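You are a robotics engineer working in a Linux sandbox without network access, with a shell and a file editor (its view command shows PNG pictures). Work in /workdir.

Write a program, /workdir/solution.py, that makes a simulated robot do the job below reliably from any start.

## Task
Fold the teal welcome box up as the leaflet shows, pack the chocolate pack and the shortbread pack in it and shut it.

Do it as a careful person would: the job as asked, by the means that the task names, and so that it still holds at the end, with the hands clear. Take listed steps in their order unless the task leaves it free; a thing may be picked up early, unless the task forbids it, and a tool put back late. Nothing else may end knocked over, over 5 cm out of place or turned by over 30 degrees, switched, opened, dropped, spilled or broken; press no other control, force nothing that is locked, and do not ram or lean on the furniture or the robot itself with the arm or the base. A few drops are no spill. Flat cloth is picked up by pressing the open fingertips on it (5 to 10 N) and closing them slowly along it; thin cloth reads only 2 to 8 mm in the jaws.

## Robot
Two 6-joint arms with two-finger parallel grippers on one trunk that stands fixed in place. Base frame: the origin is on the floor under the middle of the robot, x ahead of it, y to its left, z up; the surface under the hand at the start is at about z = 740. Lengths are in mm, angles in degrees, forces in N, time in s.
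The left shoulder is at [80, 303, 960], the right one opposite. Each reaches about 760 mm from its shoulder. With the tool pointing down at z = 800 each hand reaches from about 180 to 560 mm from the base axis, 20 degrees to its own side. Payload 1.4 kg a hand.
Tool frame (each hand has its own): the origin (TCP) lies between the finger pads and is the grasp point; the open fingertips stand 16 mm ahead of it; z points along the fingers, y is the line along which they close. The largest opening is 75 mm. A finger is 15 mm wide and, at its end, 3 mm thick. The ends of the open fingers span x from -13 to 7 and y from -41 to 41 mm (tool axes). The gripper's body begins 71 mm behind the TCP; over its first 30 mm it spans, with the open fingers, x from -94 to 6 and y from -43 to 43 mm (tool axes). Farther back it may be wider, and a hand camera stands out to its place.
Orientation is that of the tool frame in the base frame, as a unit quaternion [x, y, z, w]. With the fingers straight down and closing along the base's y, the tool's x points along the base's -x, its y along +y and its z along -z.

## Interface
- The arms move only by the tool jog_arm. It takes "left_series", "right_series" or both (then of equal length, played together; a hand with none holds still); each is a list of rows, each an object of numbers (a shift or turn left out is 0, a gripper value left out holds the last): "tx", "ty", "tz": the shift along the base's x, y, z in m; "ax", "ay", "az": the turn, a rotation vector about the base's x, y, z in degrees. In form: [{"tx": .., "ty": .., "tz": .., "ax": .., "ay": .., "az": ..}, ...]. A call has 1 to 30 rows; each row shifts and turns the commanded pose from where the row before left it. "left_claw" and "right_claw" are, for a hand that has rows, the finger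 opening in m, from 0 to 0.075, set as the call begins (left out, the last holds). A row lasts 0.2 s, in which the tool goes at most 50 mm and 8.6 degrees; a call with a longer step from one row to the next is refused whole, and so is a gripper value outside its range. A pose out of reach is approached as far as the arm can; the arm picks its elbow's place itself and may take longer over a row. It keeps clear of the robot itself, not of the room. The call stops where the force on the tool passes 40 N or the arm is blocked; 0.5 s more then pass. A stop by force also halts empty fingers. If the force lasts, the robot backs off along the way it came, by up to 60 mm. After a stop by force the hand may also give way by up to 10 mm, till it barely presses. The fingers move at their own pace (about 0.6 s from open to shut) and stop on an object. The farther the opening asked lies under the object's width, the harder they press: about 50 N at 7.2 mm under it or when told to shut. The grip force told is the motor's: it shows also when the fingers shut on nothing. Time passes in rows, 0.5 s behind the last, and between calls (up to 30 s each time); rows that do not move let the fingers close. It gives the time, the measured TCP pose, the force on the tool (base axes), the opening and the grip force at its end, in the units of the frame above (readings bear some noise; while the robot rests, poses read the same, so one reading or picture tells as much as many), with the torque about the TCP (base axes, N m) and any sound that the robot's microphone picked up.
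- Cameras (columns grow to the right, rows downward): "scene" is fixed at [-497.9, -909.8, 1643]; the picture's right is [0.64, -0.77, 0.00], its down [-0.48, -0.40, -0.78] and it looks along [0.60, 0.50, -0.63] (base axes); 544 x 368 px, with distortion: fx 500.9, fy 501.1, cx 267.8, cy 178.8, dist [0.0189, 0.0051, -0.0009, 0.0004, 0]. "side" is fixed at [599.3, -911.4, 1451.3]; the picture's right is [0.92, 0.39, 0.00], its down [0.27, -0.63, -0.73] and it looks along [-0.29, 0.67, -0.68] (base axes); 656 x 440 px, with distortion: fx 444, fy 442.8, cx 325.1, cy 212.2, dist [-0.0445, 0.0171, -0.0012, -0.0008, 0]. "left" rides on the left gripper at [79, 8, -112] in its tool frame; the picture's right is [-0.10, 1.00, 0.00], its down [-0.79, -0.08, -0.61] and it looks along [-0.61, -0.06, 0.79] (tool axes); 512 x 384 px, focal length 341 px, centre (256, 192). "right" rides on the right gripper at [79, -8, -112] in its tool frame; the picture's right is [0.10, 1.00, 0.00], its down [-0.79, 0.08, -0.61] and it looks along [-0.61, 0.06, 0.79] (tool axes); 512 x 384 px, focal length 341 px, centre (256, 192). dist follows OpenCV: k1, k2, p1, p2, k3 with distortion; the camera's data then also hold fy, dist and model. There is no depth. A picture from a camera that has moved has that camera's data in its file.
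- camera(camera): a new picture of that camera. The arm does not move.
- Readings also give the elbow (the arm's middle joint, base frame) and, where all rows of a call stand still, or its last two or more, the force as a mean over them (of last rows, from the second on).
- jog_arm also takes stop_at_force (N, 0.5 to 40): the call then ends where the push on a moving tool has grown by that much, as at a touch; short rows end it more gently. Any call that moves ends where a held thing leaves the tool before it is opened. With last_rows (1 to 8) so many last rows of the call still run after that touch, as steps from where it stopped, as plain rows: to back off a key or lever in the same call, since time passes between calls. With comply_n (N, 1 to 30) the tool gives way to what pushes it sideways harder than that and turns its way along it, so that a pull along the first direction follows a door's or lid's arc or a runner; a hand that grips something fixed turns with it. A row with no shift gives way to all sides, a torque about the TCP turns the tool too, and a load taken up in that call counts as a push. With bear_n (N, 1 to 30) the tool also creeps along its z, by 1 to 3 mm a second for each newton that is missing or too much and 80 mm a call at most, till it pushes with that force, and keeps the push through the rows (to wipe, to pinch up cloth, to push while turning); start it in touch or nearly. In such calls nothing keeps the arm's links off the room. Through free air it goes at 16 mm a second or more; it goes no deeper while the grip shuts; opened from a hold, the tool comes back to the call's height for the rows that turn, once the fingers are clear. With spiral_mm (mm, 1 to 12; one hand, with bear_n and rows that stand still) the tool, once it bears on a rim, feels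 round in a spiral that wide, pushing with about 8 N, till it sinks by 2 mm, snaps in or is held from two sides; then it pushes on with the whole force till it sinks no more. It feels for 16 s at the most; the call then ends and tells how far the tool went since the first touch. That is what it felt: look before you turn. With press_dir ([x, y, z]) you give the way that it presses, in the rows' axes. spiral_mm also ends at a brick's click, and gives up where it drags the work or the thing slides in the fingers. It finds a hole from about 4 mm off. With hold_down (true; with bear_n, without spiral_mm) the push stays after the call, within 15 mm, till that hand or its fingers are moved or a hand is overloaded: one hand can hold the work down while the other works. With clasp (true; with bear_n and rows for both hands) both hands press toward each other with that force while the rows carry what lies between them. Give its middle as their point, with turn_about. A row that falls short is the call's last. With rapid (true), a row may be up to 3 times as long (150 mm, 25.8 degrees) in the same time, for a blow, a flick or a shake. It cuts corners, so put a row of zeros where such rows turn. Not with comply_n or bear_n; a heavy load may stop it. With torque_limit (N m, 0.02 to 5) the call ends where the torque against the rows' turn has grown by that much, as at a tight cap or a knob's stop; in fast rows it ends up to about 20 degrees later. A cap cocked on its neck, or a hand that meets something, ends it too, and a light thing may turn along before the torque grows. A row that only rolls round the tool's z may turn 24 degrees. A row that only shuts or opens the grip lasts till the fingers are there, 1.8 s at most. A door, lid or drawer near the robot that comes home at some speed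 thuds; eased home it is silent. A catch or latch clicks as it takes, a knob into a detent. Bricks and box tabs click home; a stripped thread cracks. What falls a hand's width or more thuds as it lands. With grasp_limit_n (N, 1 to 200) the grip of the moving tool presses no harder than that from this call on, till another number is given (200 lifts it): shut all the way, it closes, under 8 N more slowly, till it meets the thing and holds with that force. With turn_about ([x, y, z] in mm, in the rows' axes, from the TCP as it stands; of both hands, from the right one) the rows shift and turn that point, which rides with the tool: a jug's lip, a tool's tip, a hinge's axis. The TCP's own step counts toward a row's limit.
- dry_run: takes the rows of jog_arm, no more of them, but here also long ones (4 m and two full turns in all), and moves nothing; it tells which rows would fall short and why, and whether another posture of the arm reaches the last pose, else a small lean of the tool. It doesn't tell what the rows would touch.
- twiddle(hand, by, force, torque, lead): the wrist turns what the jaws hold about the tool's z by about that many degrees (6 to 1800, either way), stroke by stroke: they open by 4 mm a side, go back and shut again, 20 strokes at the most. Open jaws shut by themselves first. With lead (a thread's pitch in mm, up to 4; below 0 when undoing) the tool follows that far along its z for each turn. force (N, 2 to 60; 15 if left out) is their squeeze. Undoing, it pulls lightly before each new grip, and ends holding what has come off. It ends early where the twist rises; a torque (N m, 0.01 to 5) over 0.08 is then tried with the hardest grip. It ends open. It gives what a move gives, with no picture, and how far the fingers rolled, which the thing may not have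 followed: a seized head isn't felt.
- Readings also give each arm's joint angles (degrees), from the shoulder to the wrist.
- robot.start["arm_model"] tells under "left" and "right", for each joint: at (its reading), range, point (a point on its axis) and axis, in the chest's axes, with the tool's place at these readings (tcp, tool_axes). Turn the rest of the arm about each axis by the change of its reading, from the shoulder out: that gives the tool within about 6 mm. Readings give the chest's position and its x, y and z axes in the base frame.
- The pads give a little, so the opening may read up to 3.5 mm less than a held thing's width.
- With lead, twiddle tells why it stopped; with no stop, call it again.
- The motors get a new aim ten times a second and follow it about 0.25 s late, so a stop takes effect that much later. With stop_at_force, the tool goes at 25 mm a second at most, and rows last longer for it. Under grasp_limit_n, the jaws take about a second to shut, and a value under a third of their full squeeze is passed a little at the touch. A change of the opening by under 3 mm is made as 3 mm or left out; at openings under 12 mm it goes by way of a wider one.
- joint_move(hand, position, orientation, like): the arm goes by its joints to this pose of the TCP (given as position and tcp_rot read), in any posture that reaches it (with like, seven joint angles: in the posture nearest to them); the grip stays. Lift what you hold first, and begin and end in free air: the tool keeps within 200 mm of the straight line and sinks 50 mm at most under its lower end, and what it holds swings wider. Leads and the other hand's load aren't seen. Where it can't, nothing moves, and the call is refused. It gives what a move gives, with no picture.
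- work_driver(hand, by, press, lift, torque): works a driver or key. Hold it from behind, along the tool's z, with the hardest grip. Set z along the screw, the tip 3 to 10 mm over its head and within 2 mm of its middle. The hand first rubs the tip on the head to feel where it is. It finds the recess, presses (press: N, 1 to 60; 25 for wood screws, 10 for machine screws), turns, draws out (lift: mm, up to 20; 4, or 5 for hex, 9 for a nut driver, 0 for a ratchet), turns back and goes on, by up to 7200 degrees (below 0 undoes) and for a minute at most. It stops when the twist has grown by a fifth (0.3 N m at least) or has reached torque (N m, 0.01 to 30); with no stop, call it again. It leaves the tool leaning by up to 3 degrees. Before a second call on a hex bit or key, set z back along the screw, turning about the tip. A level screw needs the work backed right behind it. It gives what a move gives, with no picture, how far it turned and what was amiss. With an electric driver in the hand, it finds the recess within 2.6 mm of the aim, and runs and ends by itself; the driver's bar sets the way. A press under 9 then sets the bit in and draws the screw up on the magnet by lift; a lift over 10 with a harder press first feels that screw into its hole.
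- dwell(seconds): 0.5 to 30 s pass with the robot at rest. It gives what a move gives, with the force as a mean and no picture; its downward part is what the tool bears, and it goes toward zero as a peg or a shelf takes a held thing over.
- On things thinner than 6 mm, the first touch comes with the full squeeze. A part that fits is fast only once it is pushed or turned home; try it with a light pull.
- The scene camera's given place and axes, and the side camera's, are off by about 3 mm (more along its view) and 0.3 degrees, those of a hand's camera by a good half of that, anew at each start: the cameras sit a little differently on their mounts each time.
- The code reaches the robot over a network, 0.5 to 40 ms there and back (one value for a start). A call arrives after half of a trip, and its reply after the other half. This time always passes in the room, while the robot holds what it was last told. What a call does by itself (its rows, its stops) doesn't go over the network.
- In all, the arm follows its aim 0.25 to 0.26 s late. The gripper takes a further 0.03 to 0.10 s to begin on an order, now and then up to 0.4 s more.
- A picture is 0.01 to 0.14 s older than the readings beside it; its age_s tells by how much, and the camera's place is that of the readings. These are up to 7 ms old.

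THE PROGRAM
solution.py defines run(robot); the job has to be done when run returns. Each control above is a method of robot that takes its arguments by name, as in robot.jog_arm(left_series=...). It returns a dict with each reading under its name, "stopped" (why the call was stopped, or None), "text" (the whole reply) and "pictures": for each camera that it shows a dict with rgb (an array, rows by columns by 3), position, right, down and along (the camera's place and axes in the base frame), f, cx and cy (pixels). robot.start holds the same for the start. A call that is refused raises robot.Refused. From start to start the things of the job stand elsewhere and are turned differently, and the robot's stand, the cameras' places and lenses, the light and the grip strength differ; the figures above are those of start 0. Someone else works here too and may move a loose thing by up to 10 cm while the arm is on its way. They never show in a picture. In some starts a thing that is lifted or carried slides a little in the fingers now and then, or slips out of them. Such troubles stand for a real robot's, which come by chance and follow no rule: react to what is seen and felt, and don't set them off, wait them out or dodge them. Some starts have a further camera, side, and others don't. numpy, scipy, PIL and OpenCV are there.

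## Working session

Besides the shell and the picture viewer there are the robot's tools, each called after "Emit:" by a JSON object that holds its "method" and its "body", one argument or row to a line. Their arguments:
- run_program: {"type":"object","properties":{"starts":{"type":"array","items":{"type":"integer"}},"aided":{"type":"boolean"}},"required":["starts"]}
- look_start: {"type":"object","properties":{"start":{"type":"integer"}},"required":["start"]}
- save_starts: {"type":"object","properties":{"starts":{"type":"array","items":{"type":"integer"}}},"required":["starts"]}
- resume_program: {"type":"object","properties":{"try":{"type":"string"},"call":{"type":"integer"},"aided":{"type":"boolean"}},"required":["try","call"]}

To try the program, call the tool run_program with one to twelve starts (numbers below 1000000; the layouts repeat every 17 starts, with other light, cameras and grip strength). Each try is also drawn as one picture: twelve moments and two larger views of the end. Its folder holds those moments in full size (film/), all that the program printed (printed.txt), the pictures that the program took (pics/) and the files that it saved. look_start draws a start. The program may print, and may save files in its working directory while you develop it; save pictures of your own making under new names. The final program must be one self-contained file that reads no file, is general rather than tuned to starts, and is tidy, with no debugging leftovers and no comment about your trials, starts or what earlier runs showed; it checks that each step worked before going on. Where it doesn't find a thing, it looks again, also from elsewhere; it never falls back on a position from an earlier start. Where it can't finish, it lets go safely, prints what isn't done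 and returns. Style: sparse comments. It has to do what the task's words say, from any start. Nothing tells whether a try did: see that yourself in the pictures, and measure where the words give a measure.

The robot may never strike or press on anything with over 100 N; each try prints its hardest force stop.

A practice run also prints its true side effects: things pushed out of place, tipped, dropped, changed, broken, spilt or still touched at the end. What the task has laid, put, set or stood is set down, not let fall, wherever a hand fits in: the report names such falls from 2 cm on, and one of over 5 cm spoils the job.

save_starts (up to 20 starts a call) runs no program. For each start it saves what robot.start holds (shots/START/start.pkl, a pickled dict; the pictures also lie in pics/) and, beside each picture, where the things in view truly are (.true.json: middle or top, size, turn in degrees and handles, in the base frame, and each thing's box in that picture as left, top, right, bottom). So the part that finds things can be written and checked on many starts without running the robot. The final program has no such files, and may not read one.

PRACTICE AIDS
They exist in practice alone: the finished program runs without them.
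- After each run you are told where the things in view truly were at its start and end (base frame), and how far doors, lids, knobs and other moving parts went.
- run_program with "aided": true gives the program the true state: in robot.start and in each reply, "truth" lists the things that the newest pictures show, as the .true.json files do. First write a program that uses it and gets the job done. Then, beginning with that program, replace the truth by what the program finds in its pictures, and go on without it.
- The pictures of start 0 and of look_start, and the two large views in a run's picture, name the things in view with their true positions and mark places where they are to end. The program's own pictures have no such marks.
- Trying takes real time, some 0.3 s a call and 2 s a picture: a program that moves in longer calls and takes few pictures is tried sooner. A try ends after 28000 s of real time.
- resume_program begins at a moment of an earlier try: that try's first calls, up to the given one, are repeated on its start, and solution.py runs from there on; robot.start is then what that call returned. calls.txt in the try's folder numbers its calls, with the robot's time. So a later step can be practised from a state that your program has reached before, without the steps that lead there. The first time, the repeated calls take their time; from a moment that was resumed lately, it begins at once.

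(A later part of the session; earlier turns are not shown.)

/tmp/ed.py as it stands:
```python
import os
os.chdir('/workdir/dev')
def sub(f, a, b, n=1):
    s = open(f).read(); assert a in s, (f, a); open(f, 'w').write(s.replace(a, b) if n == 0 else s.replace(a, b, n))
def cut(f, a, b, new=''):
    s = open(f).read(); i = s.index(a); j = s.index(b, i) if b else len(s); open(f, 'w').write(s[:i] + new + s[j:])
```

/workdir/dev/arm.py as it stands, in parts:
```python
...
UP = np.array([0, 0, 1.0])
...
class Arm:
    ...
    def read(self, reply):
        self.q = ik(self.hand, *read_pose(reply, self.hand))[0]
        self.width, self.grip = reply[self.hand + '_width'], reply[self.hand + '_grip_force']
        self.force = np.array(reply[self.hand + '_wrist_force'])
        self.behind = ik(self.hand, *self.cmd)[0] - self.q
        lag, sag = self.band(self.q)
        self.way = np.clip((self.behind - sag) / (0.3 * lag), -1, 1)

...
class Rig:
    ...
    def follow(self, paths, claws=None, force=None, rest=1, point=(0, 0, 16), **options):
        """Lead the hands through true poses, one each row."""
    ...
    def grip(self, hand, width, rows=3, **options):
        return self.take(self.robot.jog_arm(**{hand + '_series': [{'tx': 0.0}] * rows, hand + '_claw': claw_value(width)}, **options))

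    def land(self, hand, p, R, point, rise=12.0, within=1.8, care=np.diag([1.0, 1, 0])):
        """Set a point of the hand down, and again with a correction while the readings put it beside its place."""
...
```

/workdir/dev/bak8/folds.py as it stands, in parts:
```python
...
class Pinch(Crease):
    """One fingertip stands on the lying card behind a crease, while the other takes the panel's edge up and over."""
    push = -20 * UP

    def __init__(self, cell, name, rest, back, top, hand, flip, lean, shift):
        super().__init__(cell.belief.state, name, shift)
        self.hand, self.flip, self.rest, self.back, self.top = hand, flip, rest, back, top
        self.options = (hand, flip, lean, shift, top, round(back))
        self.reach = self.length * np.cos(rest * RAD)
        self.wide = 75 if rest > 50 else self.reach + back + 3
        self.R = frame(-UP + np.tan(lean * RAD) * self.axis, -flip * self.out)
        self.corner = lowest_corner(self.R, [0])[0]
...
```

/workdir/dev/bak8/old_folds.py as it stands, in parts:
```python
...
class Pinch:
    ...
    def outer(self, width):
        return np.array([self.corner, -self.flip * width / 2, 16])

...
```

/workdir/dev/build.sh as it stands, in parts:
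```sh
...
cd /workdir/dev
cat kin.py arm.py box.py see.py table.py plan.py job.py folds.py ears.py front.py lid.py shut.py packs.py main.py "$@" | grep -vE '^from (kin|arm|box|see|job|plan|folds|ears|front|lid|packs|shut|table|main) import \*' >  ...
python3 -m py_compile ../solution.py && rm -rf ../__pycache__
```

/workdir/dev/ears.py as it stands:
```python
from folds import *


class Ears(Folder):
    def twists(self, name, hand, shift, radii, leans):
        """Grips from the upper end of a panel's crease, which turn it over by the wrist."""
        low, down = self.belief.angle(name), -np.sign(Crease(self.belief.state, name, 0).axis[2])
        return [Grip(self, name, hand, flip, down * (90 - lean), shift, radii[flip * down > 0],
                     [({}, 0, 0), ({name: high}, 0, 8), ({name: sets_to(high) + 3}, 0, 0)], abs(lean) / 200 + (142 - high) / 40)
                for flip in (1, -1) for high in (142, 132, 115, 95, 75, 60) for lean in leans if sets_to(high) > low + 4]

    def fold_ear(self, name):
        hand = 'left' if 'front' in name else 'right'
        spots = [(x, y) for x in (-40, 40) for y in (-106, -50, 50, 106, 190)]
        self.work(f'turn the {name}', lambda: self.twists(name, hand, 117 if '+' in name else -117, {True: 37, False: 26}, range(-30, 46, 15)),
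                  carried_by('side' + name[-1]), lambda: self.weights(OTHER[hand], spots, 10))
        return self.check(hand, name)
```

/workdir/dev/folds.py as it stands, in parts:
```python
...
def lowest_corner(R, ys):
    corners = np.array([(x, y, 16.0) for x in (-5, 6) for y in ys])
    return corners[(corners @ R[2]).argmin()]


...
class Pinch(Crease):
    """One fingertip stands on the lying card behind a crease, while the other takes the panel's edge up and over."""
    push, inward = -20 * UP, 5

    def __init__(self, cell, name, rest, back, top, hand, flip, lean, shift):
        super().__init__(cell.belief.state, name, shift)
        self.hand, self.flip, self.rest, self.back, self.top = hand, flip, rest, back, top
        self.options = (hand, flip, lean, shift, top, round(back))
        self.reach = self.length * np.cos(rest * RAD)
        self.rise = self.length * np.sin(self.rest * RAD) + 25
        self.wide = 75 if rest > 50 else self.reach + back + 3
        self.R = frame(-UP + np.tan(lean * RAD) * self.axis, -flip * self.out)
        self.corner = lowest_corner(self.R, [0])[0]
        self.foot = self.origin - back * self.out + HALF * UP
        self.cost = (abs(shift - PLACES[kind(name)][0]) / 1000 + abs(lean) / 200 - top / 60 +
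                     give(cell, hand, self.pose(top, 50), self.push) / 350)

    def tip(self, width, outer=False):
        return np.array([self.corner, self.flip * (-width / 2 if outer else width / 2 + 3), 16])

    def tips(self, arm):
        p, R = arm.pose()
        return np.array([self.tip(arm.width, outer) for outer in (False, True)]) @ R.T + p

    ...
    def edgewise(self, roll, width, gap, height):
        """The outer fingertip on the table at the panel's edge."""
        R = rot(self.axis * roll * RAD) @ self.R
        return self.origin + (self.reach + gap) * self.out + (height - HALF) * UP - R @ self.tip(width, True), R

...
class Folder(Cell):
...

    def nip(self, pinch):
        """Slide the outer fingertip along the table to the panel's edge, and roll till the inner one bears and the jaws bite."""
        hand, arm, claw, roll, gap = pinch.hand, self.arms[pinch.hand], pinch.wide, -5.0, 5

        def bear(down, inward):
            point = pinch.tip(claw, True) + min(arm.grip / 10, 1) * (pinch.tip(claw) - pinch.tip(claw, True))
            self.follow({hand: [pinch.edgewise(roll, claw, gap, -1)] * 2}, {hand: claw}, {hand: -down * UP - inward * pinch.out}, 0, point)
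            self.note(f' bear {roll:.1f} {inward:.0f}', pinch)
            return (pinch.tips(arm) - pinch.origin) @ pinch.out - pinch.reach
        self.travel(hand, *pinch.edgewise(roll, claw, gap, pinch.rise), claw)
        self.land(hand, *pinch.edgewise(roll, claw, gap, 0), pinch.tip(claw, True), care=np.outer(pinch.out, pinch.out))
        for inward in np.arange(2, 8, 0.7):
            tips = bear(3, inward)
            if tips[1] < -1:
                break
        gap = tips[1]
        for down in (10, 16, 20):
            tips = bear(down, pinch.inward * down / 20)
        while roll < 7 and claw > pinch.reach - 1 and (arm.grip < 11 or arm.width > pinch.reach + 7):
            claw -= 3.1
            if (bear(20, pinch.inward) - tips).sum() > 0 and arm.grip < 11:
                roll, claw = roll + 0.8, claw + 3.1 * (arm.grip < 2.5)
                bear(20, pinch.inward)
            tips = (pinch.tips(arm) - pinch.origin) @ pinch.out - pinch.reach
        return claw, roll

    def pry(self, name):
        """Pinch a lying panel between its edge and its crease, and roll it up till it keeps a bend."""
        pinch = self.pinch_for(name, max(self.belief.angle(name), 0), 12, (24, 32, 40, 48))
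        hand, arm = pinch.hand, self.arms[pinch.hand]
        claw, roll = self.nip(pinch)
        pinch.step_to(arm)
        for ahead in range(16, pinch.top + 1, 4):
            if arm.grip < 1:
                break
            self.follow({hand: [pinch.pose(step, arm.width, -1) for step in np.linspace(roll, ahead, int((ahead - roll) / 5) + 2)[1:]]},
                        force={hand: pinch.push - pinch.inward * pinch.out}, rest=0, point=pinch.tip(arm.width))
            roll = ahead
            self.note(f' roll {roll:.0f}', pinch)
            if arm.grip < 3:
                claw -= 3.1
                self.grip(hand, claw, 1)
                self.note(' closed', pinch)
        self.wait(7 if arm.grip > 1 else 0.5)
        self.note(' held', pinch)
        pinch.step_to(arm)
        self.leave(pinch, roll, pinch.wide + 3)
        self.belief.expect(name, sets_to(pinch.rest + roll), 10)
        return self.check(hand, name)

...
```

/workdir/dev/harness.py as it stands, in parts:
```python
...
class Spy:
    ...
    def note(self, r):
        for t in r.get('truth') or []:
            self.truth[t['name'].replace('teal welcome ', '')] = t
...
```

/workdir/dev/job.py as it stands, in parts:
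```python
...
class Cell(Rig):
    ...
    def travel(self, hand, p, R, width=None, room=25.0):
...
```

```bash
cd /workdir/dev; cat > /tmp/e.py <<'E'
exec(open('/tmp/ed.py').read())
cut('folds.py', "    def nip(self, pinch):", "    def pry(self, name):", '''    def nip(self, pinch):
        """Stand the outer fingertip on the table at the panel's edge, and roll till the inner one bears and the jaws bite."""
        hand, arm, claw, roll = pinch.hand, self.arms[pinch.hand], pinch.wide, -5.0

        def bear(load=1.0):
            point = pinch.tip(claw, True) + min(arm.grip / 10, 1) * (pinch.tip(claw) - pinch.tip(claw, True))
            self.follow({hand: [pinch.edgewise(roll, claw, 2, -1)] * 2}, {hand: claw}, {hand: load * pinch.hug}, 0, point)
            self.note(f' bear {roll:.1f}', pinch)
            return pinch.tips(arm).mean(0) @ pinch.out
        self.travel(hand, *pinch.edgewise(roll, claw, 4, pinch.rise), claw)
        self.land(hand, *pinch.edgewise(roll, claw, 4, 0), pinch.tip(claw, True), care=np.outer(pinch.out, pinch.out))
        before = [bear(load) for load in (0.4, 0.75, 1)][-1]
        while roll < 7 and claw > pinch.reach - 4 and arm.grip < 11:
            claw -= 3.1
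            after = bear()
            if after > before and arm.grip < 11:
                roll, claw = roll + 0.8, claw + 3.1 * (arm.grip < 2)
                after = bear()
            before = after
        return claw, roll

''')
sub('folds.py', "    push, inward = -20 * UP, 5\n", "    push = -20 * UP\n")
sub('folds.py', "        self.corner = lowest_corner(self.R, [0])[0]\n", "        self.corner, self.hug = lowest_corner(self.R, [0])[0], self.push - 5 * self.out\n")
sub('folds.py', "pinch.push - pinch.inward * pinch.out", "pinch.hug")
sub('folds.py', "0), 12, (24, 32, 40, 48))", "0), 10, (24, 32, 40, 48))")
sub('folds.py', "            if arm.grip < 3:\n                claw -= 3.1\n                self.grip(hand, claw, 1)", "            if arm.grip < 3.5:\n                claw -= 3.1\n                self.grip(hand, claw, 1)")
E
python3 /tmp/e.py; for s in 2 7; do echo == $s; ./G 069_start$s 150 '^look| nip| roll -?[0-9]+ .*/|bend the side|seen side|short' | awk '/bend the inner/{f=1} f' | head -42; done
```

```text
== 2
1170 bend the inner wall ('left', -1, 0, 25, {'top': 80}) ('right', -1, 15, 30, {'roll': 12}) 1 399,-17 y-179 
1174 shut tip [93.1 26.7 25.5] w 2.2 55.8 400,-17 y-179 
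1175 tipped tip [85.4 25.3 63.1] w 2.2 [-0. 11.6 0. ] 402,-15 y-179 z763 t10 
1180 shut tip [ 27.6 -152. 54.4] w 2.2 56.4 399,-17 y-178 z760 t9 side+=82 front=13 top=9 inner=23
1181 stage 1 tip [ 22. -135.3 66.2] w 2.2 400,-19 y-179 z760 t9 front=19 top=15 inner=46
1183 stage 2 tip [ 25.3 -154.1 54.6] w 2.2 400,-15 y-178 z761 t9 front=11 top=5 inner=33
 seen top 34 true 1 in 2
== checkpoint 1191 call 1191 t 1964.0
1191 raise the front ('left', -1, 45, 0, {'top': 77}) ('right', 60, 40, 180) 0.33 398,-15 y-179 
1200 shut tip [ -2.7 -148.6 37. ] w 1.9 55.8 399,-15 y-180 front=12 top=9 inner=43
1201 stage 1 tip [ -3. -143.1 40.5] w 1.9 399,-15 y-180 top=11 inner=52
1202 stage 2 tip [ -3.6 -78.2 82.8] w 1.9 399,-15 y-180 side-=77 fear+=89 fear-=89 front=89 top=-1 inner=15
1204 stage 3 tip [ -2.9 -101.1 77.9] w 1.9 398,-15 y-179 fear+=84 fear-=82 front=66 top=3 inner=32
1207 stage 4 tip [ -5.9 -100.2 56. ] w 1.9 399,-11 y179 fear-=78 front=48 top=11 inner=92
1209 stage 5 tip [ -2.4 -112. 71.9] w 1.9 396,-17 y-180 front=51 top=1 inner=50
 seen front 46 true 50 in 4
== checkpoint 1215 call 1215 t 2036.4
1215 roll the inner wall in ('left', -1, 0, 28) ('right', 60, 20, 180) 1 396,-17 y180 
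1222 over [ 0.6 -98.1 75.6] 396,-17 y180 fear-=81 front=63 inner=53
1223 over [ 0.5 -79.1 75.1] 396,-17 y180 fear+=86 fear-=85 front=76 inner=57
1224 over [ 0.5 -61.3 71.3] 396,-17 y180 fear+=89 fear-=89 front=87 top=3 inner=62
1225 over [ 0.8 -47.6 64.2] 396,-17 y180 fear+=94 fear-=94 front=91 top=5 inner=73
1235 clamp 47 tip [ 3.4 -72.4 31.4] w 47.4 0.4 396,-17 y180 side+=83 inner=112
1236 clamp 40 tip [ 3.6 -66.2 28.9] w 39.7 0.3 396,-17 y180 side-=84 inner=114
1237 clamp 33 tip [ 3.6 -66.7 27.8] w 33.8 7.5 396,-17 y180 inner=118
1238 clamp 27 tip [ 3.9 -69.2 27.4] w 28.2 9.2 396,-17 y180 side+=85 top=21 inner=120
1239 clamp 21 tip [ 4.1 -72. 27.4] w 22.0 9.1 396,-17 y180 side-=86 top=28 inner=122
1240 clamp 15 tip [ 3.4 -75.4 26.3] w 16.7 11.2 396,-17 y180 side+=87 top=36 inner=124
1241 clamp 10 tip [ 3.4 -77.6 24.5] w 12.1 16.6 396,-17 y180 top=47
1242 squeeze tip [ 3.5 -78.9 23.1] w 8.4 27.8 396,-17 y180 top=57 inner=122
1244 open tip [ 1.7 -76.4 17.6] w 22.6 0.6 396,-17 y180 side-=88 front=89 top=50 inner=114
1246 off tip [ 3.8 -80.3 127.3] w 22.3 396,-17 y180 side+=80 fear+=84 fear-=81 front=52 top=32 inner=72
 seen front 51 true 52 in 4
== checkpoint 1250 call 1250 t 2092.2
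1250 press the front wall home ('left', -1, 0) None 1 396,-17 y180 
1255 press 5 tip [ 0.1 -77.9 60.5] w 59.8 [-4.3 3.6 9. ] 396,-17 y180 side-=82 inner=78
1256 press 10 tip [ 0.3 -75.6 58.6] w 59.8 [-7.5 4.4 12.5] 396,-17 y180 fear+=87 fear-=84 front=54
1257 press 15 tip [ 0.7 -72.7 50.2] w 59.5 [-2. 0.1 15.3] 396,-17 y180 side+=90 side-=90 fear+=90 fear-=88 top=34 inner=88
1258 press 20 tip [ 1.6 -72.2 49.7] w 59.8 [-0.5 0.7 20. ] 396,-17 y180 
1259 press 24 tip [ 1.3 -72.6 49. ] w 59.5 [-2.3 1.8 21.4] 396,-17 y180 
== checkpoint 1270 call 1270 t 2122.2
1270 press the front wall home ('left', -1, 0) None 1 396,-17 y180 
== 7
732 bend the inner wall ('left', -1, 0, 25, {'top': 80}) ('right', -1, 15, 30, {'roll': 12}) 1 391,-24 y-179 
736 shut tip [96.2 24.1 25.9] w 2.1 54.6 391,-26 y179 
737 tipped tip [84.5 24.5 63.6] w 2.1 [-0.4 11.9 -1. ] 396,-25 y180 z763 t11 side+=81
742 shut tip [ 27.5 -152.2 52.4] w 2.1 54.9 395,-26 y-179 z759 t10 front=12 top=9 inner=23
743 stage 1 tip [ 23.7 -135.6 66.3] w 2.1 395,-28 y-180 z759 t10 front=18 top=15 inner=46
745 stage 2 tip [ 27. -153.9 53.8] w 2.2 394,-23 y-179 z760 t10 side+=83 front=10 top=5 inner=34
 seen top 35 true 1 in 2
== checkpoint 753 call 753 t 1405.1
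753 raise the front ('left', -1, 45, 0, {'top': 77}) ('right', 60, 40, 180) 0.72 389,-27 y179 
762 shut tip [ -2.8 -150.6 35.6] w 2.0 54.6 390,-26 y179 front=9 top=9 inner=46
763 stage 1 tip [ -2.7 -144.4 39.7] w 2.0 390,-26 y179 top=11 inner=55
764 stage 2 tip [ -3. -77.3 86. ] w 2.0 390,-26 y178 side-=78 fear+=89 fear-=89 front=89 top=-1 inner=15
766 stage 3 tip [ -3.4 -102.9 79.7] w 2.0 390,-26 y179 fear+=84 fear-=82 front=63 top=3 inner=35
769 stage 4 tip [ -6.8 -98.3 55.1] w 2.0 393,-25 y178 fear-=78 front=44 top=10 inner=96
771 stage 5 tip [ -2.9 -111.4 71.7] w 2.0 389,-29 y179 front=48 top=1 inner=53
 seen front 39 true 48 in 2
== checkpoint 775 call 775 t 1471.4
775 roll the inner wall in ('left', -1, 0, 28) ('right', -60, 20, 180) 1 389,-30 y178 
782 over [ -0.7 -101.5 69.3] 389,-30 y178 fear-=80 front=60 inner=55
783 over [ -0.6 -82.8 72.9] 389,-30 y178 fear-=84 front=72 inner=58
784 over [ -0.2 -61.8 70.4] 389,-30 y178 side+=78 fear+=88 fear-=87 front=82 top=3 inner=66
785 over [ 0. -47.5 64. ] 389,-30 y178 fear+=92 fear-=93 front=91 inner=71
795 clamp 47 tip [ 2.6 -71.2 29.2] w 47.7 0.9 389,-30 y178 side-=83 inner=113
796 clamp 40 tip [ 2.9 -67. 26.5] w 39.8 0.9 389,-30 y178 side+=84
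797 clamp 33 tip [ 3.3 -66.3 26.1] w 34.2 7.7 389,-30 y178 inner=117
798 clamp 27 tip [ 3.3 -69. 25.6] w 27.2 15.0 389,-30 y178 side-=85 top=22 inner=120
799 clamp 21 tip [ 3.1 -70.7 25.2] w 21.6 9.2 389,-30 y178 side+=86 top=28 inner=122
800 clamp 15 tip [ 2.4 -73.9 23.9] w 15.7 8.8 389,-30 y178 side-=87 top=38
801 clamp 10 tip [ 2.5 -76.4 22.2] w 10.9 9.1 389,-30 y178 top=51
802 squeeze tip [ 2.5 -77.2 21.4] w 8.3 34.8 389,-30 y178 top=57
804 open tip [ 0.8 -75.4 17.1] w 22.4 0.6 389,-30 y178 side+=88 top=50 inner=114
806 off tip [ 5.2 -80.5 126.6] w 22.3 389,-30 y179 side+=80 fear+=84 fear-=81 front=52 top=32 inner=72
 seen front 47 true 52 in 6
== checkpoint 812 call 812 t 1534.2
812 press the front wall home ('left', -1, 10) None 1 389,-30 y179 
819 press 5 tip [ 0.7 -70.7 58.8] w 59.6 [-5.1 5.1 7.6] 389,-30 y178 fear+=86 inner=78
820 press 10 tip [ 0.1 -67.6 56.5] w 59.6 [-5.4 3.5 11.5] 389,-30 y178 fear+=91 fear-=87 front=57
821 press 15 tip [ 1.2 -64.7 48.9] w 59.6 [-1.9 1.5 13.3] 389,-30 y178 side+=90 side-=90 fear+=93 top=35 inner=87
822 press 20 tip [ 1.2 -65.5 48.2] w 59.6 [-2.6 0.9 17.9] 389,-30 y178 
823 press 24 tip [ 1.1 -66. 47.7] w 59.6 [-2.5 0.2 21.8] 389,-30 y178 
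== checkpoint 829 call 829 t 1562.5
829 press the front wall home ('left', -1, 0) None 0.98 389,-30 y179 
```

```bash
cd /workdir/dev; for s in 13 8; do echo == $s; ./G 069_start$s 135 '^look| nip| roll -?[0-9]+ .*/|bend the side|seen side|short|checkpoint|over ' | awk '/bend the inner/{f=1} f' | head -34; done; grep -l click ../runs/*/log.txt | tail
```

```text
== 13
358 bend the inner wall ('left', -1, 0, 25, {'top': 80}) ('right', -1, 15, 30, {'roll': 12}) 1 401,-23 y-177 
362 shut tip [96.7 21.4 28. ] w 2.1 51.0 403,-23 y-177 
363 tipped tip [86.6 22.6 67.7] w 2.1 [-0.2 11.4 0.4] 405,-24 y-177 z763 t11 
368 shut tip [ 29. -150.9 53. ] w 2.1 50.9 403,-23 y-176 z761 t9 side+=78 front=11 top=9 inner=24
369 stage 1 tip [ 23.4 -134.7 64.7] w 2.1 405,-27 y-177 z762 t9 front=16 top=15 inner=48
371 stage 2 tip [ 26.7 -152.7 53.2] w 2.1 404,-22 y-176 z762 t9 front=8 top=5 inner=36
 seen top 33 true 1 in 2
379 raise the front ('left', -1, 45, 0, {'top': 77}) ('right', 60, 40, 180) 0.4 401,-26 y-178 
388 shut tip [ -0.1 -150.1 34.5] w 2.1 51.4 402,-26 y-178 front=9 top=8 inner=48
389 stage 1 tip [ -0.9 -144.2 38.5] w 2.1 402,-26 y-178 top=11 inner=56
390 stage 2 tip [ -1.2 -77.4 83.7] w 2.0 402,-26 y-178 side-=77 fear+=89 fear-=89 front=88 top=-1 inner=16
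392 stage 3 tip [ -1.8 -103.2 77.8] w 2.0 402,-26 y-178 fear+=82 fear-=82 front=63 top=3 inner=36
395 stage 4 tip [ -7.8 -99.3 54.5] w 2.1 407,-25 y-179 fear-=77 front=46 top=11 inner=95
397 stage 5 tip [ -1. -111.7 72.7] w 2.0 401,-27 y-178 front=51 top=1 inner=51
 seen front 46 true 50 in 2
401 roll the inner wall in ('left', -1, 0, 28) ('right', 60, 20, 180) 1 401,-27 y-178 
425 clamp 47 tip [ 4. -80.7 17. ] w 47.6 1.2 401,-25 y-178 side-=86 top=31
426 clamp 40 tip [ 5.1 -78.7 16.9] w 39.8 0.2 401,-24 y-178 side+=86 inner=120
427 clamp 33 tip [ 5. -76.5 17.4] w 33.0 1.0 401,-24 y-178 
428 clamp 27 tip [ 5.1 -74.4 17.9] w 27.2 1.1 401,-23 y-178 top=28 inner=123
 ! 429 jog_arm stopped in row 2 (left hand): the held thing left the tool
429 TROUBLE stopped in row 2 (left hand): the held thing left the tool 401,-23 y-178 top=39
END stopped in row 2 (left hand): the held thing left the tool
cpu 90 calls 429 time 927.9
== 8
392 bend the inner wall ('left', -1, 0, 25, {'top': 80}) ('right', -1, 15, 30, {'roll': 12}) 0.94 391,-17 y180 
396 shut tip [91.5 18.7 30.7] w 2.1 58.1 398,-18 y178 side+=76
397 tipped tip [83.3 21.9 68.7] w 2.1 [-3.6 7.7 -0.5] 398,-19 y179 z763 t10 side+=78
402 shut tip [ 25.9 -152.1 54.1] w 2.1 58.2 396,-20 y-180 z760 t9 side+=80 front=11 top=8 inner=24
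403 stage 1 tip [ 21.9 -134.9 66.1] w 2.1 397,-23 y180 z761 t9 front=14 top=14 inner=50
405 stage 2 tip [ 24.8 -153.9 53.6] w 2.1 397,-17 y-180 z761 t9 front=5 top=5 inner=38
 seen top 29 true 1 in 2
413 raise the front ('left', -1, 45, 0, {'top': 77}) ('right', 60, 40, 180) 0.63 392,-26 y178 
422 shut tip [ -8.5 -149.8 40.3] w 2.1 57.6 394,-26 y177 front=10 top=8 inner=48
423 stage 1 tip [ -8.1 -142.9 44.6] w 2.1 394,-26 y177 top=11 inner=56
424 stage 2 tip [ -5.3 -74.7 89.8] w 2.1 394,-26 y177 fear+=89 fear-=89 front=89 top=-1 inner=16
426 stage 3 tip [ -6.4 -102.1 82.5] w 2.1 394,-26 y177 fear+=84 fear-=80 front=60 top=4 inner=38
429 stage 4 tip [ -7.4 -97.4 53.6] w 2.1 399,-25 y178 front=37 top=11 inner=102
431 stage 5 tip [ -4.2 -111. 73.5] w 2.1 395,-29 y178 fear-=78 front=45 top=1 inner=56
 seen front 38 true 45 in 2
435 roll the inner wall in ('left', -1, 0, 28) ('right', -60, 20, 180) 1 395,-29 y178 
461 clamp 47 tip [ 3.5 -86.6 8.1] w 47.3 1.6 395,-29 y178 
462 clamp 40 tip [ 3.9 -84.2 7.6] w 40.5 1.5 395,-29 y178 
463 clamp 33 tip [ 3. -79.8 8.3] w 32.7 0.9 395,-29 y178 top=38
464 clamp 27 tip [ 4.4 -73. 10.9] w 27.0 1.2 395,-29 y178 top=36
465 clamp 21 tip [ 3.9 -73.5 11.9] w 21.7 4.6 395,-29 y178 z744 t1 
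 ! 466 jog_arm stopped in row 2 (left hand): the held thing left the tool
466 TROUBLE stopped in row 2 (left hand): the held thing left the tool 395,-29 y178 z744 t1 top=47
 ! 475 jog_arm heard: thud
484 TROUBLE the front is not to be seen 354,281 y-163 z760 t5 
END the front is not to be seen
cpu 79 calls 484 time 969.4
../runs/053_start10/log.txt
../runs/058_start10/log.txt
../runs/061_start10/log.txt
../runs/063_start10/log.txt
../runs/064_start10/log.txt
```

```bash
cd /workdir/dev; cat box.py
```

```text
from arm import *

# ---------------------------------------------------------------- the box

HALF = 1.5
FLOOR = TABLE + HALF


def mirrored(points):
    return [(-x, y) for x, y in points][::-1]


def make_panels():
    """Name: parent, a point of the crease, the crease's axis, outline on the flat blank (x right, y to the lid)."""
    def both(half):
        return half + mirrored(half)
    panels = {
        'base': (None, None, None, both([(91.5, -81.5), (91.5, 81.5)])),
        'front': ('base', (0, -81.5), (-1, 0), both([(93.5, -130.7), (93.5, -81.5)])),
        'top': ('front', (0, -130.7), (-1, 0), both([(88.5, -137.4), (88.5, -130.7)])),
        'inner': ('top', (0, -137.4), (-1, 0),
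                  both([(34, -185.5), (35, -188.6), (66, -188.6), (67, -185.5), (86, -185.5), (88.5, -137.4)])),
        'back': ('base', (0, 81.5), (1, 0), both([(91, 81.5), (91, 130.6)])),
        'lid': ('back', (0, 130.6), (1, 0), both([(87.2, 130.6), (87.2, 283.7)])),
        'flap': ('lid', (0, 283.7), (1, 0), both([(82.3, 283.7), (71, 324.5)]))}
    halves = {
        'side': ('base', (91.5, 0), (0, -1), [(91.5, -78.3), (140.7, -78.3), (140.7, 78.3), (91.5, 78.3)]),
        'front ear': ('side', (0, -78.3), (-1, 0), [(95, -139), (129, -139), (138.7, -118.2), (138.7, -78.3), (95, -78.3)]),
        'back ear': ('side', (0, 78.3), (1, 0), [(95, 78.3), (138.7, 78.3), (138.7, 114), (129, 135), (95, 135)]),
        'wing': ('lid', (87.2, 0), (0, -1),
                 [(87.2, 137.3), (99.6, 141), (110.2, 152), (120.4, 168), (128, 182), (128, 262), (87.2, 277.3)])}
    for sign, mark in ((1, '+'), (-1, '-')):
        for name, (parent, at, axis, outline) in halves.items():
            panels[name + mark] = (parent + mark if parent == 'side' else parent, (sign * at[0], at[1]),
                                   (axis[0], sign * axis[1]), outline if sign > 0 else mirrored(outline))
    return panels


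PANELS = make_panels()
NAMES = list(PANELS)
CREASES = NAMES[1:]
OUTLINES = [np.array([(x, y, 0.0) for x, y in PANELS[n][3]]) for n in NAMES]
MOVED_BY = np.zeros((len(NAMES), len(CREASES)), bool)
for _k, _name in enumerate(CREASES):
    MOVED_BY[_k + 1] = MOVED_BY[NAMES.index(PANELS[_name][0])]
    MOVED_BY[_k + 1, _k] = True
CREASE_AT, CREASE_AXIS = (np.array([(*PANELS[name][k], 0.0) for name in CREASES]) for k in (1, 2))


def panel_frames(place, angles):
    """Rotation and shift of each panel from the flat blank to the room; place is x, y and yaw."""
    Rs, ts = [rz(place[2])], [np.array([place[0], place[1], FLOOR])]
    for name, angle in zip(CREASES, angles):
        parent, at, axis, _ = PANELS[name]
        k, at = NAMES.index(parent), np.array([*at, 0.0])
        turn = rot(np.array([*axis, 0.0]) * angle)
        Rs.append(Rs[k] @ turn)
        ts.append(ts[k] + Rs[k] @ (at - turn @ at))
    return np.array(Rs), np.array(ts)


def panel_frame(state, name):
    """One panel's frame. A state is the place, the creases' angles, and how far the box is tipped over its edges."""
    parent, at, axis, _ = PANELS[name]
    if parent is None:
        turn, edge = rx(state[-2]) @ ry(-state[-1]), np.array([-95 * np.sign(state[-1]), -82 * np.sign(state[-2]), 0])
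        return rz(state[2]) @ turn, rz(state[2]) @ (edge - turn @ edge) + [state[0], state[1], FLOOR]
    (R, t), at = panel_frame(state, parent), np.array([*at, 0.0])
    turn = rot(np.array([*axis, 0.0]) * state[3 + CREASES.index(name)])
    return R @ turn, t + R @ (at - turn @ at)


def shaped(state, shape):
    """A state with other angles (degrees, by crease) or another place."""
    state = state.copy()
    for name, value in shape.items():
        if name == 'place':
            state[:3] = value
        else:
            state[3 + (CREASES + ['pitch', 'roll']).index(name)] = value * RAD
    return state


def edge_samples(step=5.0):
    """Points on the panels' edges: panel, point, outward normal, and the crease that the edge lies on or -1."""
    out = []
    for k, outline in enumerate(OUTLINES):
        for a, b in zip(outline, np.roll(outline, -1, 0)):
            length = np.linalg.norm(b - a)
            along = (b - a) / length
            normal = np.array([along[1], -along[0], 0])
            crease = -1
            for c, name in enumerate(CREASES):
                parent, at, axis, _ = PANELS[name]
                on_line = all(abs((e[0] - at[0]) * axis[1] - (e[1] - at[1]) * axis[0]) < 0.01 for e in (a, b))
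                if on_line and NAMES[k] in (name, parent):
                    crease = c
            if length > 11:
                out += [(k, a + along * t, normal, crease) for t in np.linspace(3, length - 3, int(length / step))]
    return [np.array(column) for column in zip(*out)]


EDGE_PANEL, EDGE_POINT, EDGE_NORMAL, EDGE_CREASE = edge_samples()
FINE = 4
BLANK = np.full((560 * FINE, 320 * FINE), -1, np.int16)
for _k, _outline in enumerate(OUTLINES):
    cv2.fillPoly(BLANK, [np.int32(np.round((_outline[:, :2] + [160, 210]) * FINE * 16))], _k, shift=4)


def cast(origin, rays, Rs, ts):
    """The panel that each ray from one point meets first (or -1), and whether it meets a teal face or a cut edge."""
    o = np.float32(np.einsum('ki,kij->kj', origin - ts, Rs))
    d = np.float32(Rs.transpose(0, 2, 1) @ rays.T)
    d[:, 2] = np.where(np.abs(d[:, 2]) < 1e-6, 1e-6, d[:, 2])
    own = np.arange(len(NAMES))[:, None]
    best, face = np.full(d[:, 0].shape, np.inf, np.float32), None
    for level in (-1, 0, 1):
        s = (level * HALF * np.sign(d[:, 2]) - o[:, 2:]) / d[:, 2]
        cell = cv2.remap(BLANK, *(np.clip(o[:, j:j + 1] + (160, 210)[j] + s * d[:, j], -9, 600) * FINE for j in (0, 1)),
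                         cv2.INTER_NEAREST, borderValue=-1)
        face = cell >= 0 if face is None else face
        best = np.where((cell == own) & (s > 0), np.minimum(best, s), best)
    first, each = best.argmin(0), np.arange(len(rays))
    met = np.isfinite(best[first, each])
    return np.where(met, first, -1), met & face[first, each]
```

```bash
cd /workdir/dev; for r in 053 058 061; do echo == $r; ./G ${r}_start10 140 '^look| nip|checkpoint' | grep -B22 -A4 -m1 click | grep -v "^[0-9]* over" | tail -22; done; echo == 13; ./G 069_start13 130 '^look' | grep -E "^4[0-2][0-9] roll"; echo == 7;  ./G 069_start7 130 '^look' | grep -E "^7[89][0-9] roll"
```

```text
== 053
479 press the front wall home ('left', -1, 0) 1 405,3 y179 
492 press 5 tip [ 3. -77.3 50. ] w 59.8 [ 0.8 -2.3 6.4] 405,3 y179 top=80 inner=99
 ! 493 jog_arm heard: click, click
493 press 10 tip [ 3.2 -77.8 48.7] w 59.8 [-0.7 -0.5 10.8] heard: click, click 404,3 y179 
494 press 15 tip [ 3.7 -77.5 47.7] w 59.8 [ 2.6 -4.9 16.2] heard: click, click 404,3 y179 z742 t1 
495 press 20 tip [ 5.4 -78.3 45.7] w 59.8 [ 1.2 -2.9 19.2] heard: click, click 404,3 y179 z743 t1 top=83 inner=96
496 press 24 tip [ 5.8 -78.4 43.9] w 59.8 [-2.6 -0.4 22.5] heard: click, click 404,4 y179 z744 t2 top=89 inner=90
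== 058
627 lid 60 tip [-11.3 174.8 144.1] w 0.0 59.1 [-0.2 -1.3 -5.6] 403,7 y179 bear+=87 bear-=87 back=57 lid=3
628 lid 90 tip [-11.4 88.7 169.2] w 0.0 88.6 [-9.4 -3.8 -1. ] 403,7 y179 z743 t1 bear+=89 bear-=89 back=83 lid=6
629 lid 110 tip [-11.2 46.3 164.2] w 0.0 108.6 [-10.4 -6. -1. ] 403,7 y179 z744 t2 back=90 lid=15
630 lid 128 tip [-10.4 13.1 145.9] w 0.0 126.6 [-9.2 -7.7 0.2] 403,7 y179 z744 t2 lid=34
631 off tip [-11.7 10.1 145.4] w 0.0 128.1 397,113 y-175 back=66 lid=17
632 lid 134 tip [-12.5 0.8 138. ] w 0.0 133.6 [-9.6 -5.6 0.2] 397,119 y-173 
633 lid 140 tip [-12.3 -9.6 127.4] w 0.0 140.6 [-10.2 -6.1 -0.5] 396,127 y-171 
634 lid 146 tip [-12.8 -17.6 118.8] w 0.0 146.1 [-8.9 -5.6 1.4] 396,135 y-169 
635 lid 152 tip [-14.8 -24.8 109.2] w 0.0 151.6 [-6.6 -4.4 1.5] 395,144 y-166 
636 lid 159 tip [-14.2 -30.7 97.5] w 0.0 158.1 [-2. -2.9 3.6] 393,153 y-164 back=63
640 tuck tip [ 8.2 -88.5 80.2] w 0.0 393,153 y-164 
641 tuck tip [ 8.5 -75. 77.5] w 0.0 393,153 y-164 
642 tuck tip [ 8.2 -64.8 75.6] w 0.0 393,153 y-164 
643 both 163 tip [ 8.6 -66.3 68.5] w 0.0 163.1 393,154 y-164 
644 both 166 tip [ 9.5 -66.7 61.1] w 0.0 167.1 392,155 y-165 
645 both 169 tip [ 9.9 -67. 58.5] w 0.0 169.6 392,155 y-165 
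646 away tip [-11.3 -36. 74.3] w 0.0 169.6 392,155 y-165 
647 home 1 tip [ -9.2 -37.4 47.9] w 0.0 182.6 [ 2.6 -1.1 2.2] heard: click, click 392,156 y-165 bear+=87 bear-=87 back=61
648 home 4 tip [ -7.2 -31.4 37.6] w 0.0 185.6 [-1. -1.3 2.5] heard: click, click 392,156 y-165 back=60
649 home 7 tip [ -3.1 -22.5 23.1] w 0.0 185.6 [-0.3 -1.6 2.9] heard: click, click 392,156 y-165 back=56
650 home 10 tip [ -1.5 -15.9 10.3] w 0.0 185.6 [-0.6 -0.7 2.9] heard: click, click 392,156 y-165 back=53 lid=15
652 free tip [-18.4 -39.1 122.2] w 0.0 392,155 y-165 z755 t9 back=57
== 061
725 lid 60 tip [-11.2 173.4 144.1] w 0.0 59.3 [ 0.6 -2. -4.4] 400,12 y177 bear+=87 bear-=87 back=56 lid=5
726 lid 90 tip [-11.6 89.6 170.5] w 0.0 88.3 [-9.6 -4.3 -1.6] 400,12 y177 z742 t1 bear+=89 bear-=89 back=82 lid=8
727 lid 110 tip [-12.5 45.8 164.8] w 0.0 108.8 [-9.3 -6.3 -0.5] 400,12 y177 z742 t1 back=90 lid=18
728 lid 128 tip [-12. 12.1 145.6] w 0.0 127.3 [-10.5 -6.1 1.4] 400,12 y177 lid=36
729 lid 134 tip [-12. 2.1 137.5] w 0.0 133.3 [-9.7 -6.4 0.1] 400,12 y177 z742 t1 lid=42
730 lid 140 tip [-11.9 -6.3 129.4] w 0.0 138.8 [-9.5 -6.7 1.9] 400,12 y177 lid=48
731 lid 146 tip [-11.8 -15.1 118.3] w 0.0 145.3 [-10. -7.4 0.5] 400,12 y177 lid=55
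732 lid 152 tip [-11.9 -21.6 107.9] w 0.0 151.3 [-8.4 -6.9 0.9] 400,12 y177 lid=61
733 lid 157 tip [-12.2 -26.8 99.6] w 0.0 156.3 [-9.9 -7.1 2.3] 400,12 y177 lid=66
735 off tip [-12.7 -29.2 100. ] w 0.0 156.8 401,15 y177 
739 tuck tip [ 10.5 -90.7 74.4] w 0.0 401,16 y177 
740 tuck tip [ 10.9 -81.5 68.2] w 0.0 401,16 y177 flap=62
741 tuck tip [ 10.5 -75.2 61.5] w 0.0 402,16 y177 flap=75
742 both 163 tip [ 9.2 -76. 56.2] w 0.0 158.8 404,15 y178 
743 both 166 tip [ 8.3 -77. 53.9] w 0.0 160.3 404,15 y178 lid=68 flap=60
744 both 169 tip [ 8.5 -78.2 53.6] w 0.0 161.3 404,15 y178 flap=57
745 away tip [-15.5 -41. 79.4] w 0.0 167.8 405,19 y178 lid=76 flap=44
746 home 1 tip [-13.9 -41.9 57.7] w 0.0 178.3 [ 1.3 -1.5 6.7] heard: click, click 403,17 y179 lid=86 flap=34
747 home 4 tip [-14.5 -41.7 56.4] w 0.0 178.8 [ 0.7 -2.2 8.2] heard: click, click 403,17 y179 
748 home 7 tip [-14.4 -41.4 55. ] w 0.0 179.3 [ 2.1 -1.1 11.7] heard: click, click 403,17 y179 flap=29
749 home 10 tip [-14.2 -41.1 53.6] w 0.0 179.8 [ 1.6 -0.5 12.1] heard: click, click 403,17 y179 flap=23
751 free tip [-14.7 -44.6 133.6] w 0.0 406,32 y179 back=82 lid=62 flap=25
== 13
401 roll the inner wall in ('left', -1, 0, 28) ('right', 60, 20, 180) 1 401,-27 y-178 
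412 roll 92 [ 1.2 -53.4 63.6] f 2.0 short 11 401,-27 y-178 inner=69
413 roll 92 [ 0.9 -53.2 61.7] f 4.3 short 10 401,-27 y-178 side+=76 inner=73
414 roll 92 [ 0.8 -53.3 60.2] f 6.2 short 8 401,-27 y-178 inner=76
415 roll 92 [ 1. -53.2 58. ] f 7.8 short 6 401,-27 y-178 fear+=100 inner=79
416 roll 92 [ 0.9 -53.3 56.9] f 9.0 short 5 401,-27 y-178 side+=78 inner=82
417 roll 104 [ 0.7 -53.7 55.6] f 9.9 short 8 401,-27 y-178 fear-=96 top=7
418 roll 104 [ 0.8 -53.9 54.4] f 11.6 short 7 401,-27 y-178 inner=84
419 roll 104 [ 1. -54.5 53.2] f 13.0 short 6 401,-27 y-178 side+=79 side-=79 inner=86
420 roll 104 [ 0.9 -54.9 52.3] f 14.2 short 5 401,-27 y-178 inner=88
421 roll 116 [ 0.4 -56. 51.2] f 15.2 short 7 401,-27 y-178 inner=90
422 roll 116 [ 0.9 -57.3 49.3] f 16.6 short 5 401,-27 y-178 side+=82 side-=81 inner=94
423 roll 128 [ 1.3 -65.1 35.1] f 17.6 short -8 401,-27 y-178 side+=84 side-=84 fear+=90 fear-=90 front=90 top=20 inner=118
424 roll 140 [ 2.4 -68.8 31.2] f 16.0 short -9 401,-27 y-178 top=28
== 7
786 roll 92 [ 0.2 -46.6 58.6] f 2.0 short 7 389,-30 y178 fear+=94 inner=79
787 roll 92 [ -0.3 -46.6 55.5] f 3.3 short 4 389,-30 y178 top=5 inner=83
788 roll 104 [ -0.7 -46.3 53.8] f 4.1 short 8 389,-30 y178 inner=85
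789 roll 104 [ -0.8 -46.8 52.1] f 5.7 short 7 389,-30 y178 inner=88
790 roll 104 [ -1. -47.3 50.1] f 7.1 short 5 389,-30 y178 side-=79 inner=91
791 roll 116 [ -0.8 -48.3 47.7] f 8.0 short 7 389,-30 y178 side+=80 inner=95
792 roll 116 [ -0.4 -51.6 40.2] f 9.5 short -1 389,-30 y178 side-=82 fear+=90 fear-=90 top=10 inner=106
793 roll 128 [ -0.1 -53.2 38. ] f 9.3 short 2 389,-30 y178 side+=82 top=12 inner=108
794 roll 140 [ -0.5 -55.9 34.4] f 9.7 short 3 389,-30 y178 top=15 inner=110
```

```bash
cd /workdir/dev; for f in $(grep -l "clamp" ../runs/0[45]*/log.txt); do r=$(basename $(dirname $f)); echo == $r; ./G $r 150 '^look| nip|checkpoint' | grep -E "roll the inner|roll 140|clamp|squeeze|open|off tip|seen front" | tail -12 | sed 's/[0-9]*,-*[0-9]* y-*1[0-9][0-9]//'; done | tail -42; grep -n "def roll_front" -A40 old_front6.py | grep -n -iE "width|grip|clamp"
```

```text
== 050_start10
458 roll 140 [ 0.7 -61.3 19.1] f 3.7 short -11  inner=93
459 clamp 48 tip [ 4. -62.2 21. ] w 48.4 1.3  front=84 top=48 inner=74
460 clamp 36 tip [ 2.7 -63.8 20.4] w 41.6 47.4  z742 t1 front=87 top=0 inner=122 back=-2 lid=2
461 clamp 28 tip [ 2.8 -64.4 20.9] w 41.6 47.7  z742 t1 
462 clamp 21 tip [ 2.6 -64.8 20.9] w 41.6 47.4  z742 t1 
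463 clamp 15 tip [ 2.6 -64.9 21. ] w 41.6 47.6  z743 t1 
464 clamp 10 tip [ 2.7 -64.8 21.4] w 41.6 47.8  z743 t1 
465 squeeze tip [ 2.7 -65. 21.3] w 41.6 47.3  z743 t1 
467 open tip [ 2.6 -65.6 21. ] w 41.4 46.3  z743 t1 
469 off tip [ 9.5 -77.8 122.8] w 41.6  z821 t15 side+=90 side-=90 front=75 top=-6 inner=126 lid=7
== 051_start10
458 roll 140 [ 1.6 -61.7 21.4] f 6.7 short -10  inner=99
459 clamp 47 tip [ 4.4 -83.2 16.7] w 47.5 1.1  inner=101
460 clamp 40 tip [ 5.8 -79.8 16.9] w 39.6 0.5  
461 clamp 33 tip [ 5.6 -75.4 18.7] w 32.8 1.7  top=52
462 clamp 27 tip [ 6.3 -72.6 18.5] w 26.8 0.8  
463 clamp 21 tip [ 6.2 -73.2 18.1] w 21.6 3.0  inner=107
464 clamp 15 tip [ 4.4 -75.5 18.6] w 14.1 3.8  side+=88 side-=88 front=90 inner=118
466 clamp 10 tip [ 5.1 -77.5 18.4] w 9.7 8.6  top=56 inner=121
467 squeeze tip [ 5.1 -77.6 18.5] w 8.4 28.6  
469 open tip [ 5.8 -76.6 18.5] w 22.4 0.2  top=52 inner=113
472 off tip [ 6.5 -79.3 124.1] w 22.4  side+=81 side-=82 fear+=83 fear-=82 front=52 top=32 inner=72
== 052_start10
 seen front 42 true 42 in 2 ck 441
461 roll 140 [ 7.7 -69.8 15.3] f 11.8 short -20  fear+=90 top=96 inner=63
462 clamp 47 tip [ 9.2 -91. 11.4] w 47.5 1.1  
463 clamp 40 tip [ 10.1 -87.9 12. ] w 39.6 0.7  inner=61
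464 clamp 33 tip [ 10.7 -82.7 12.5] w 33.0 0.8  side+=90 inner=60
465 clamp 27 tip [ 10.8 -79. 14.6] w 27.3 1.3  z743 t1 
466 clamp 21 tip [ 10.2 -81.4 15.9] w 21.3 3.9  z743 t1 top=91 inner=71
467 clamp 15 tip [ 9.9 -81.3 17.4] w 18.0 26.5  z744 t2 front=89 top=82 inner=84
468 clamp 10 tip [ 8.9 -85.9 16.9] w 9.7 2.5  z743 t1 top=75 inner=105
469 squeeze tip [ 8.9 -85.7 16.9] w 8.8 31.6  z743 t1 
471 open tip [ 8.7 -85.7 16.9] w 22.9 0.0  inner=102
474 off tip [ 7.2 -81.4 127.4] w 22.9  top=78
25:111-        for width in (47, 40, 33, 27, 21, 15, 10):
26:112-            inside = min(inside - 0.5, width - HALF)
27:113-            self.follow({hand: [(*roll.clamp(width, inside), -3 * UP)]}, {hand: width})
28:114-            self.note(f'clamp {width}', hand, arm.grip, self.heard)
29:115-        self.grip(hand, 5)
30:116-        self.note('squeeze', hand, arm.grip, self.heard)
32:118-        self.grip(hand, arm.width + 14)
33:119-        self.note('open', hand, arm.grip, self.heard)
34:120-        self.go(hand, *roll.clamp(10, 8.5, 125), 12)
```

```bash
cd /workdir/dev; grep -lE "the (top|inner)" ../runs/0[2-5]*/log.txt | xargs -n1 dirname | xargs -n1 basename | tr '\n' ' '; for r in $(grep -lE "bend the (top|inner) \(" ../runs/0[2-5]*/log.txt | xargs -n1 dirname | xargs -n1 basename | tail -3); do echo == $r; ./G $r 140 '^look| nip|checkpoint' | grep -E "top=|inner=|the top|the inner" | sed 's/[0-9]*,-*[0-9]* y-*1[0-9][0-9]//' | head -12; done; echo == 052; ./G 052_start10 140 '^look| nip|checkpoint' | sed 's/[0-9]*,-*[0-9]* y-*1[0-9][0-9]//' | head -32
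```

```text
044_start10 046_start10 047_start10 048_start10 == 052
419 pair ('left', -1, 45, 0, 65, 148) 0.92 ('right', 30, 20, 60, 40, 180) 0.75  
426 down tip [ -4.5 -161.5 17.1] w 59.6 [ 0.2 0.9 -1.4] 12.6  
428 shut tip [ -10.2 -149.7 47.3] w 1.8 57.9  front=9 top=38 inner=16
429 bend 77 tip [ -9.9 -140.1 51.8] w 1.8  top=51
430 carried (90, 102) tip [ -6.9 -71.2 96.6] w 1.8  side-=78 fear+=89 fear-=89 front=86 top=16 inner=0
432 carried (50, 102) tip [ -5.7 -99.7 88. ] w 1.8  fear+=83 fear-=80 front=57 top=35 inner=9
435 carried (26, 148) tip [ -5.6 -86.6 57.4] w 1.8  fear+=86 fear-=84 front=40 top=93 inner=15
436 held tip [ -5.4 -86.1 57.3] w 1.8  
437 carried (38, 105) tip [ -7.2 -116.4 79.2] w 1.8  fear+=83 fear-=78 front=42 top=59 inner=5
 seen front 42 true 42 in 2 ck 441
441 pair ('left', -1, 0, 28) 1 ('right', 40, 160, 60, 20, 180) 1.0  
448 over [ -1.7 -98.7 73.9]  front=52
449 over [ -0.1 -79.6 75. ]  fear-=82 front=65 top=59
450 over [ 0.4 -62.2 74. ]  fear+=85 fear-=85 front=74 top=63
451 over [ 0.4 -44.6 65.1]  side+=79 side-=79 fear+=104 fear-=104 front=88
452 roll 92 [ 0.1 -39.5 58.3] f 2.0 short 7  side+=82 side-=82 fear+=111 fear-=110 front=92 top=66 inner=9
453 roll 92 [ 0. -40.2 56.5] f 3.3 short 5  top=69
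454 roll 104 [ 1.1 -41.3 45.5] f 4.3 short 2  side+=90 side-=89 fear+=105 fear-=102 front=89 top=85 inner=12
455 roll 116 [ 1.2 -43.9 40.6] f 4.6 short 3  side+=92 fear+=100 fear-=93 top=92 inner=13
456 roll 128 [ 1.8 -44.7 39.6] f 5.2 short 8  
457 roll 128 [ 2.6 -44.4 39.2] f 6.8 short 8  inner=16
458 roll 128 [ 2.9 -45.3 37.9] f 8.5 short 7  fear-=90
459 roll 128 [ 3.1 -45.7 37.3] f 9.8 short 6  fear+=98 front=87 inner=18
460 roll 128 [ 3.6 -46.4 35.8] f 11.0 short 4  inner=21
461 roll 140 [ 7.7 -69.8 15.3] f 11.8 short -20  fear+=90 top=96 inner=63
462 clamp 47 tip [ 9.2 -91. 11.4] w 47.5 1.1  
463 clamp 40 tip [ 10.1 -87.9 12. ] w 39.6 0.7  inner=61
464 clamp 33 tip [ 10.7 -82.7 12.5] w 33.0 0.8  side+=90 inner=60
465 clamp 27 tip [ 10.8 -79. 14.6] w 27.3 1.3  z743 t1 
466 clamp 21 tip [ 10.2 -81.4 15.9] w 21.3 3.9  z743 t1 top=91 inner=71
467 clamp 15 tip [ 9.9 -81.3 17.4] w 18.0 26.5  z744 t2 front=89 top=82 inner=84
 ! 468 jog_arm stopped in row 2 (left hand): the held thing left the tooldirname: missing operand
Try 'dirname --help' for more information.
basename: missing operand
Try 'basename --help' for more information.
```

```bash
cd /workdir/dev; for r in 044 046 048; do echo == $r; ./G ${r}_start10 150 '^look| nip|checkpoint' | grep -E "top=|inner=|pair|pinch" | sed 's/[0-9]*,-*[0-9]* y-*1[0-9][0-9]//' | head -12; done
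```

```text
== 044
79 roll 36 54/10 54/10 53/9 53/7 53/7 53/5 52/4 52/3 52/1  top=27 inner=14
98 shut tip [ 8. -149.9 46.7] w 2.0 17/1 14/15 12/27 8/26 2/58 2/59 2/58 2/59  front=7 top=33 inner=23
99 bend 130 tip [ 7.5 -95.7 41.6] w 1.8  front=4 top=99 inner=26
101 bend 81 tip [ 9. -138.5 49.8] w 1.8  z743 t1 front=0 top=67 inner=14
== 046
237 pair ('right', 1, 30, 142) 0.5 ('left', 40, -106, -30, 40, 270) 0.37  
251 pair ('right', 1, 30, 132) 0.98 ('left', -40, -106, -30, 40, 180) 0.98  
266 pair ('left', 1, 0, 60) 0.63 ('right', 40, 190, -60, 20, 180) 0.63  
281 pair ('left', -1, 0, 142) 1 ('right', 40, 190, 60, 20, 180) 1.0  
296 pair ('left', -1, 45, 132) 0.89 ('right', 40, 190, 60, 20, 180) 0.89  
378 roll 6 50/2 50/1  top=4 inner=6
404 roll 27 52/7 52/6 52/6 52/4 52/4 51/3 51/1  top=19 inner=14
410 pair ('left', -1, 30, 0, 65, 130) 0.91 ('right', 40, 210, 60, 20, 180) 0.91  
419 shut tip [ -12.9 -150.7 53.5] w 0.0 45.0  inner=0
== 048
358 roll 36 52/10 52/10 52/10 52/8 52/8 51/6 51/6 51/5 51/4  top=26 inner=15
386 roll 36 52/10 52/9 51/8 51/8 51/7 51/6 51/5 51/4 50/2  top=35 inner=13
411 roll 27 53/9 53/8 53/7 53/6 52/4 52/3 52/1  top=35 inner=10
417 pair ('left', -1, 30, 0, 65, 130) 0.97 ('right', 40, 210, 60, 20, 180) 0.97  
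426 shut tip [ -14.7 -150.3 43.6] w 2.0 57.9  front=8 top=36 inner=20
427 bend 105 tip [ -14.3 -120.1 53.2] w 2.0  front=12 top=73
428 carried tip [ -13.8 -105.5 81. ] w 2.0  z755 t8 top=80 back=6 lid=2
429 carried tip [-13.4 -84.1 94.6] w 2.0  z762 t13 front=21 top=91 inner=13 back=9
430 held tip [-12.9 -83.5 94.9] w 2.0  z761 t12 front=24 top=89
431 back tip [ -8.1 -104.1 79.1] w 2.0  z752 t6 front=19 top=83 back=4
436 pair ('left', -1, 0, 35) 1 ('right', 40, 160, 60, 20, 180) 1.0  
443 over tip [ 5.7 -139.9 50.4] w 48.0  z746 t3 front=16 top=74 inner=10 back=3
```

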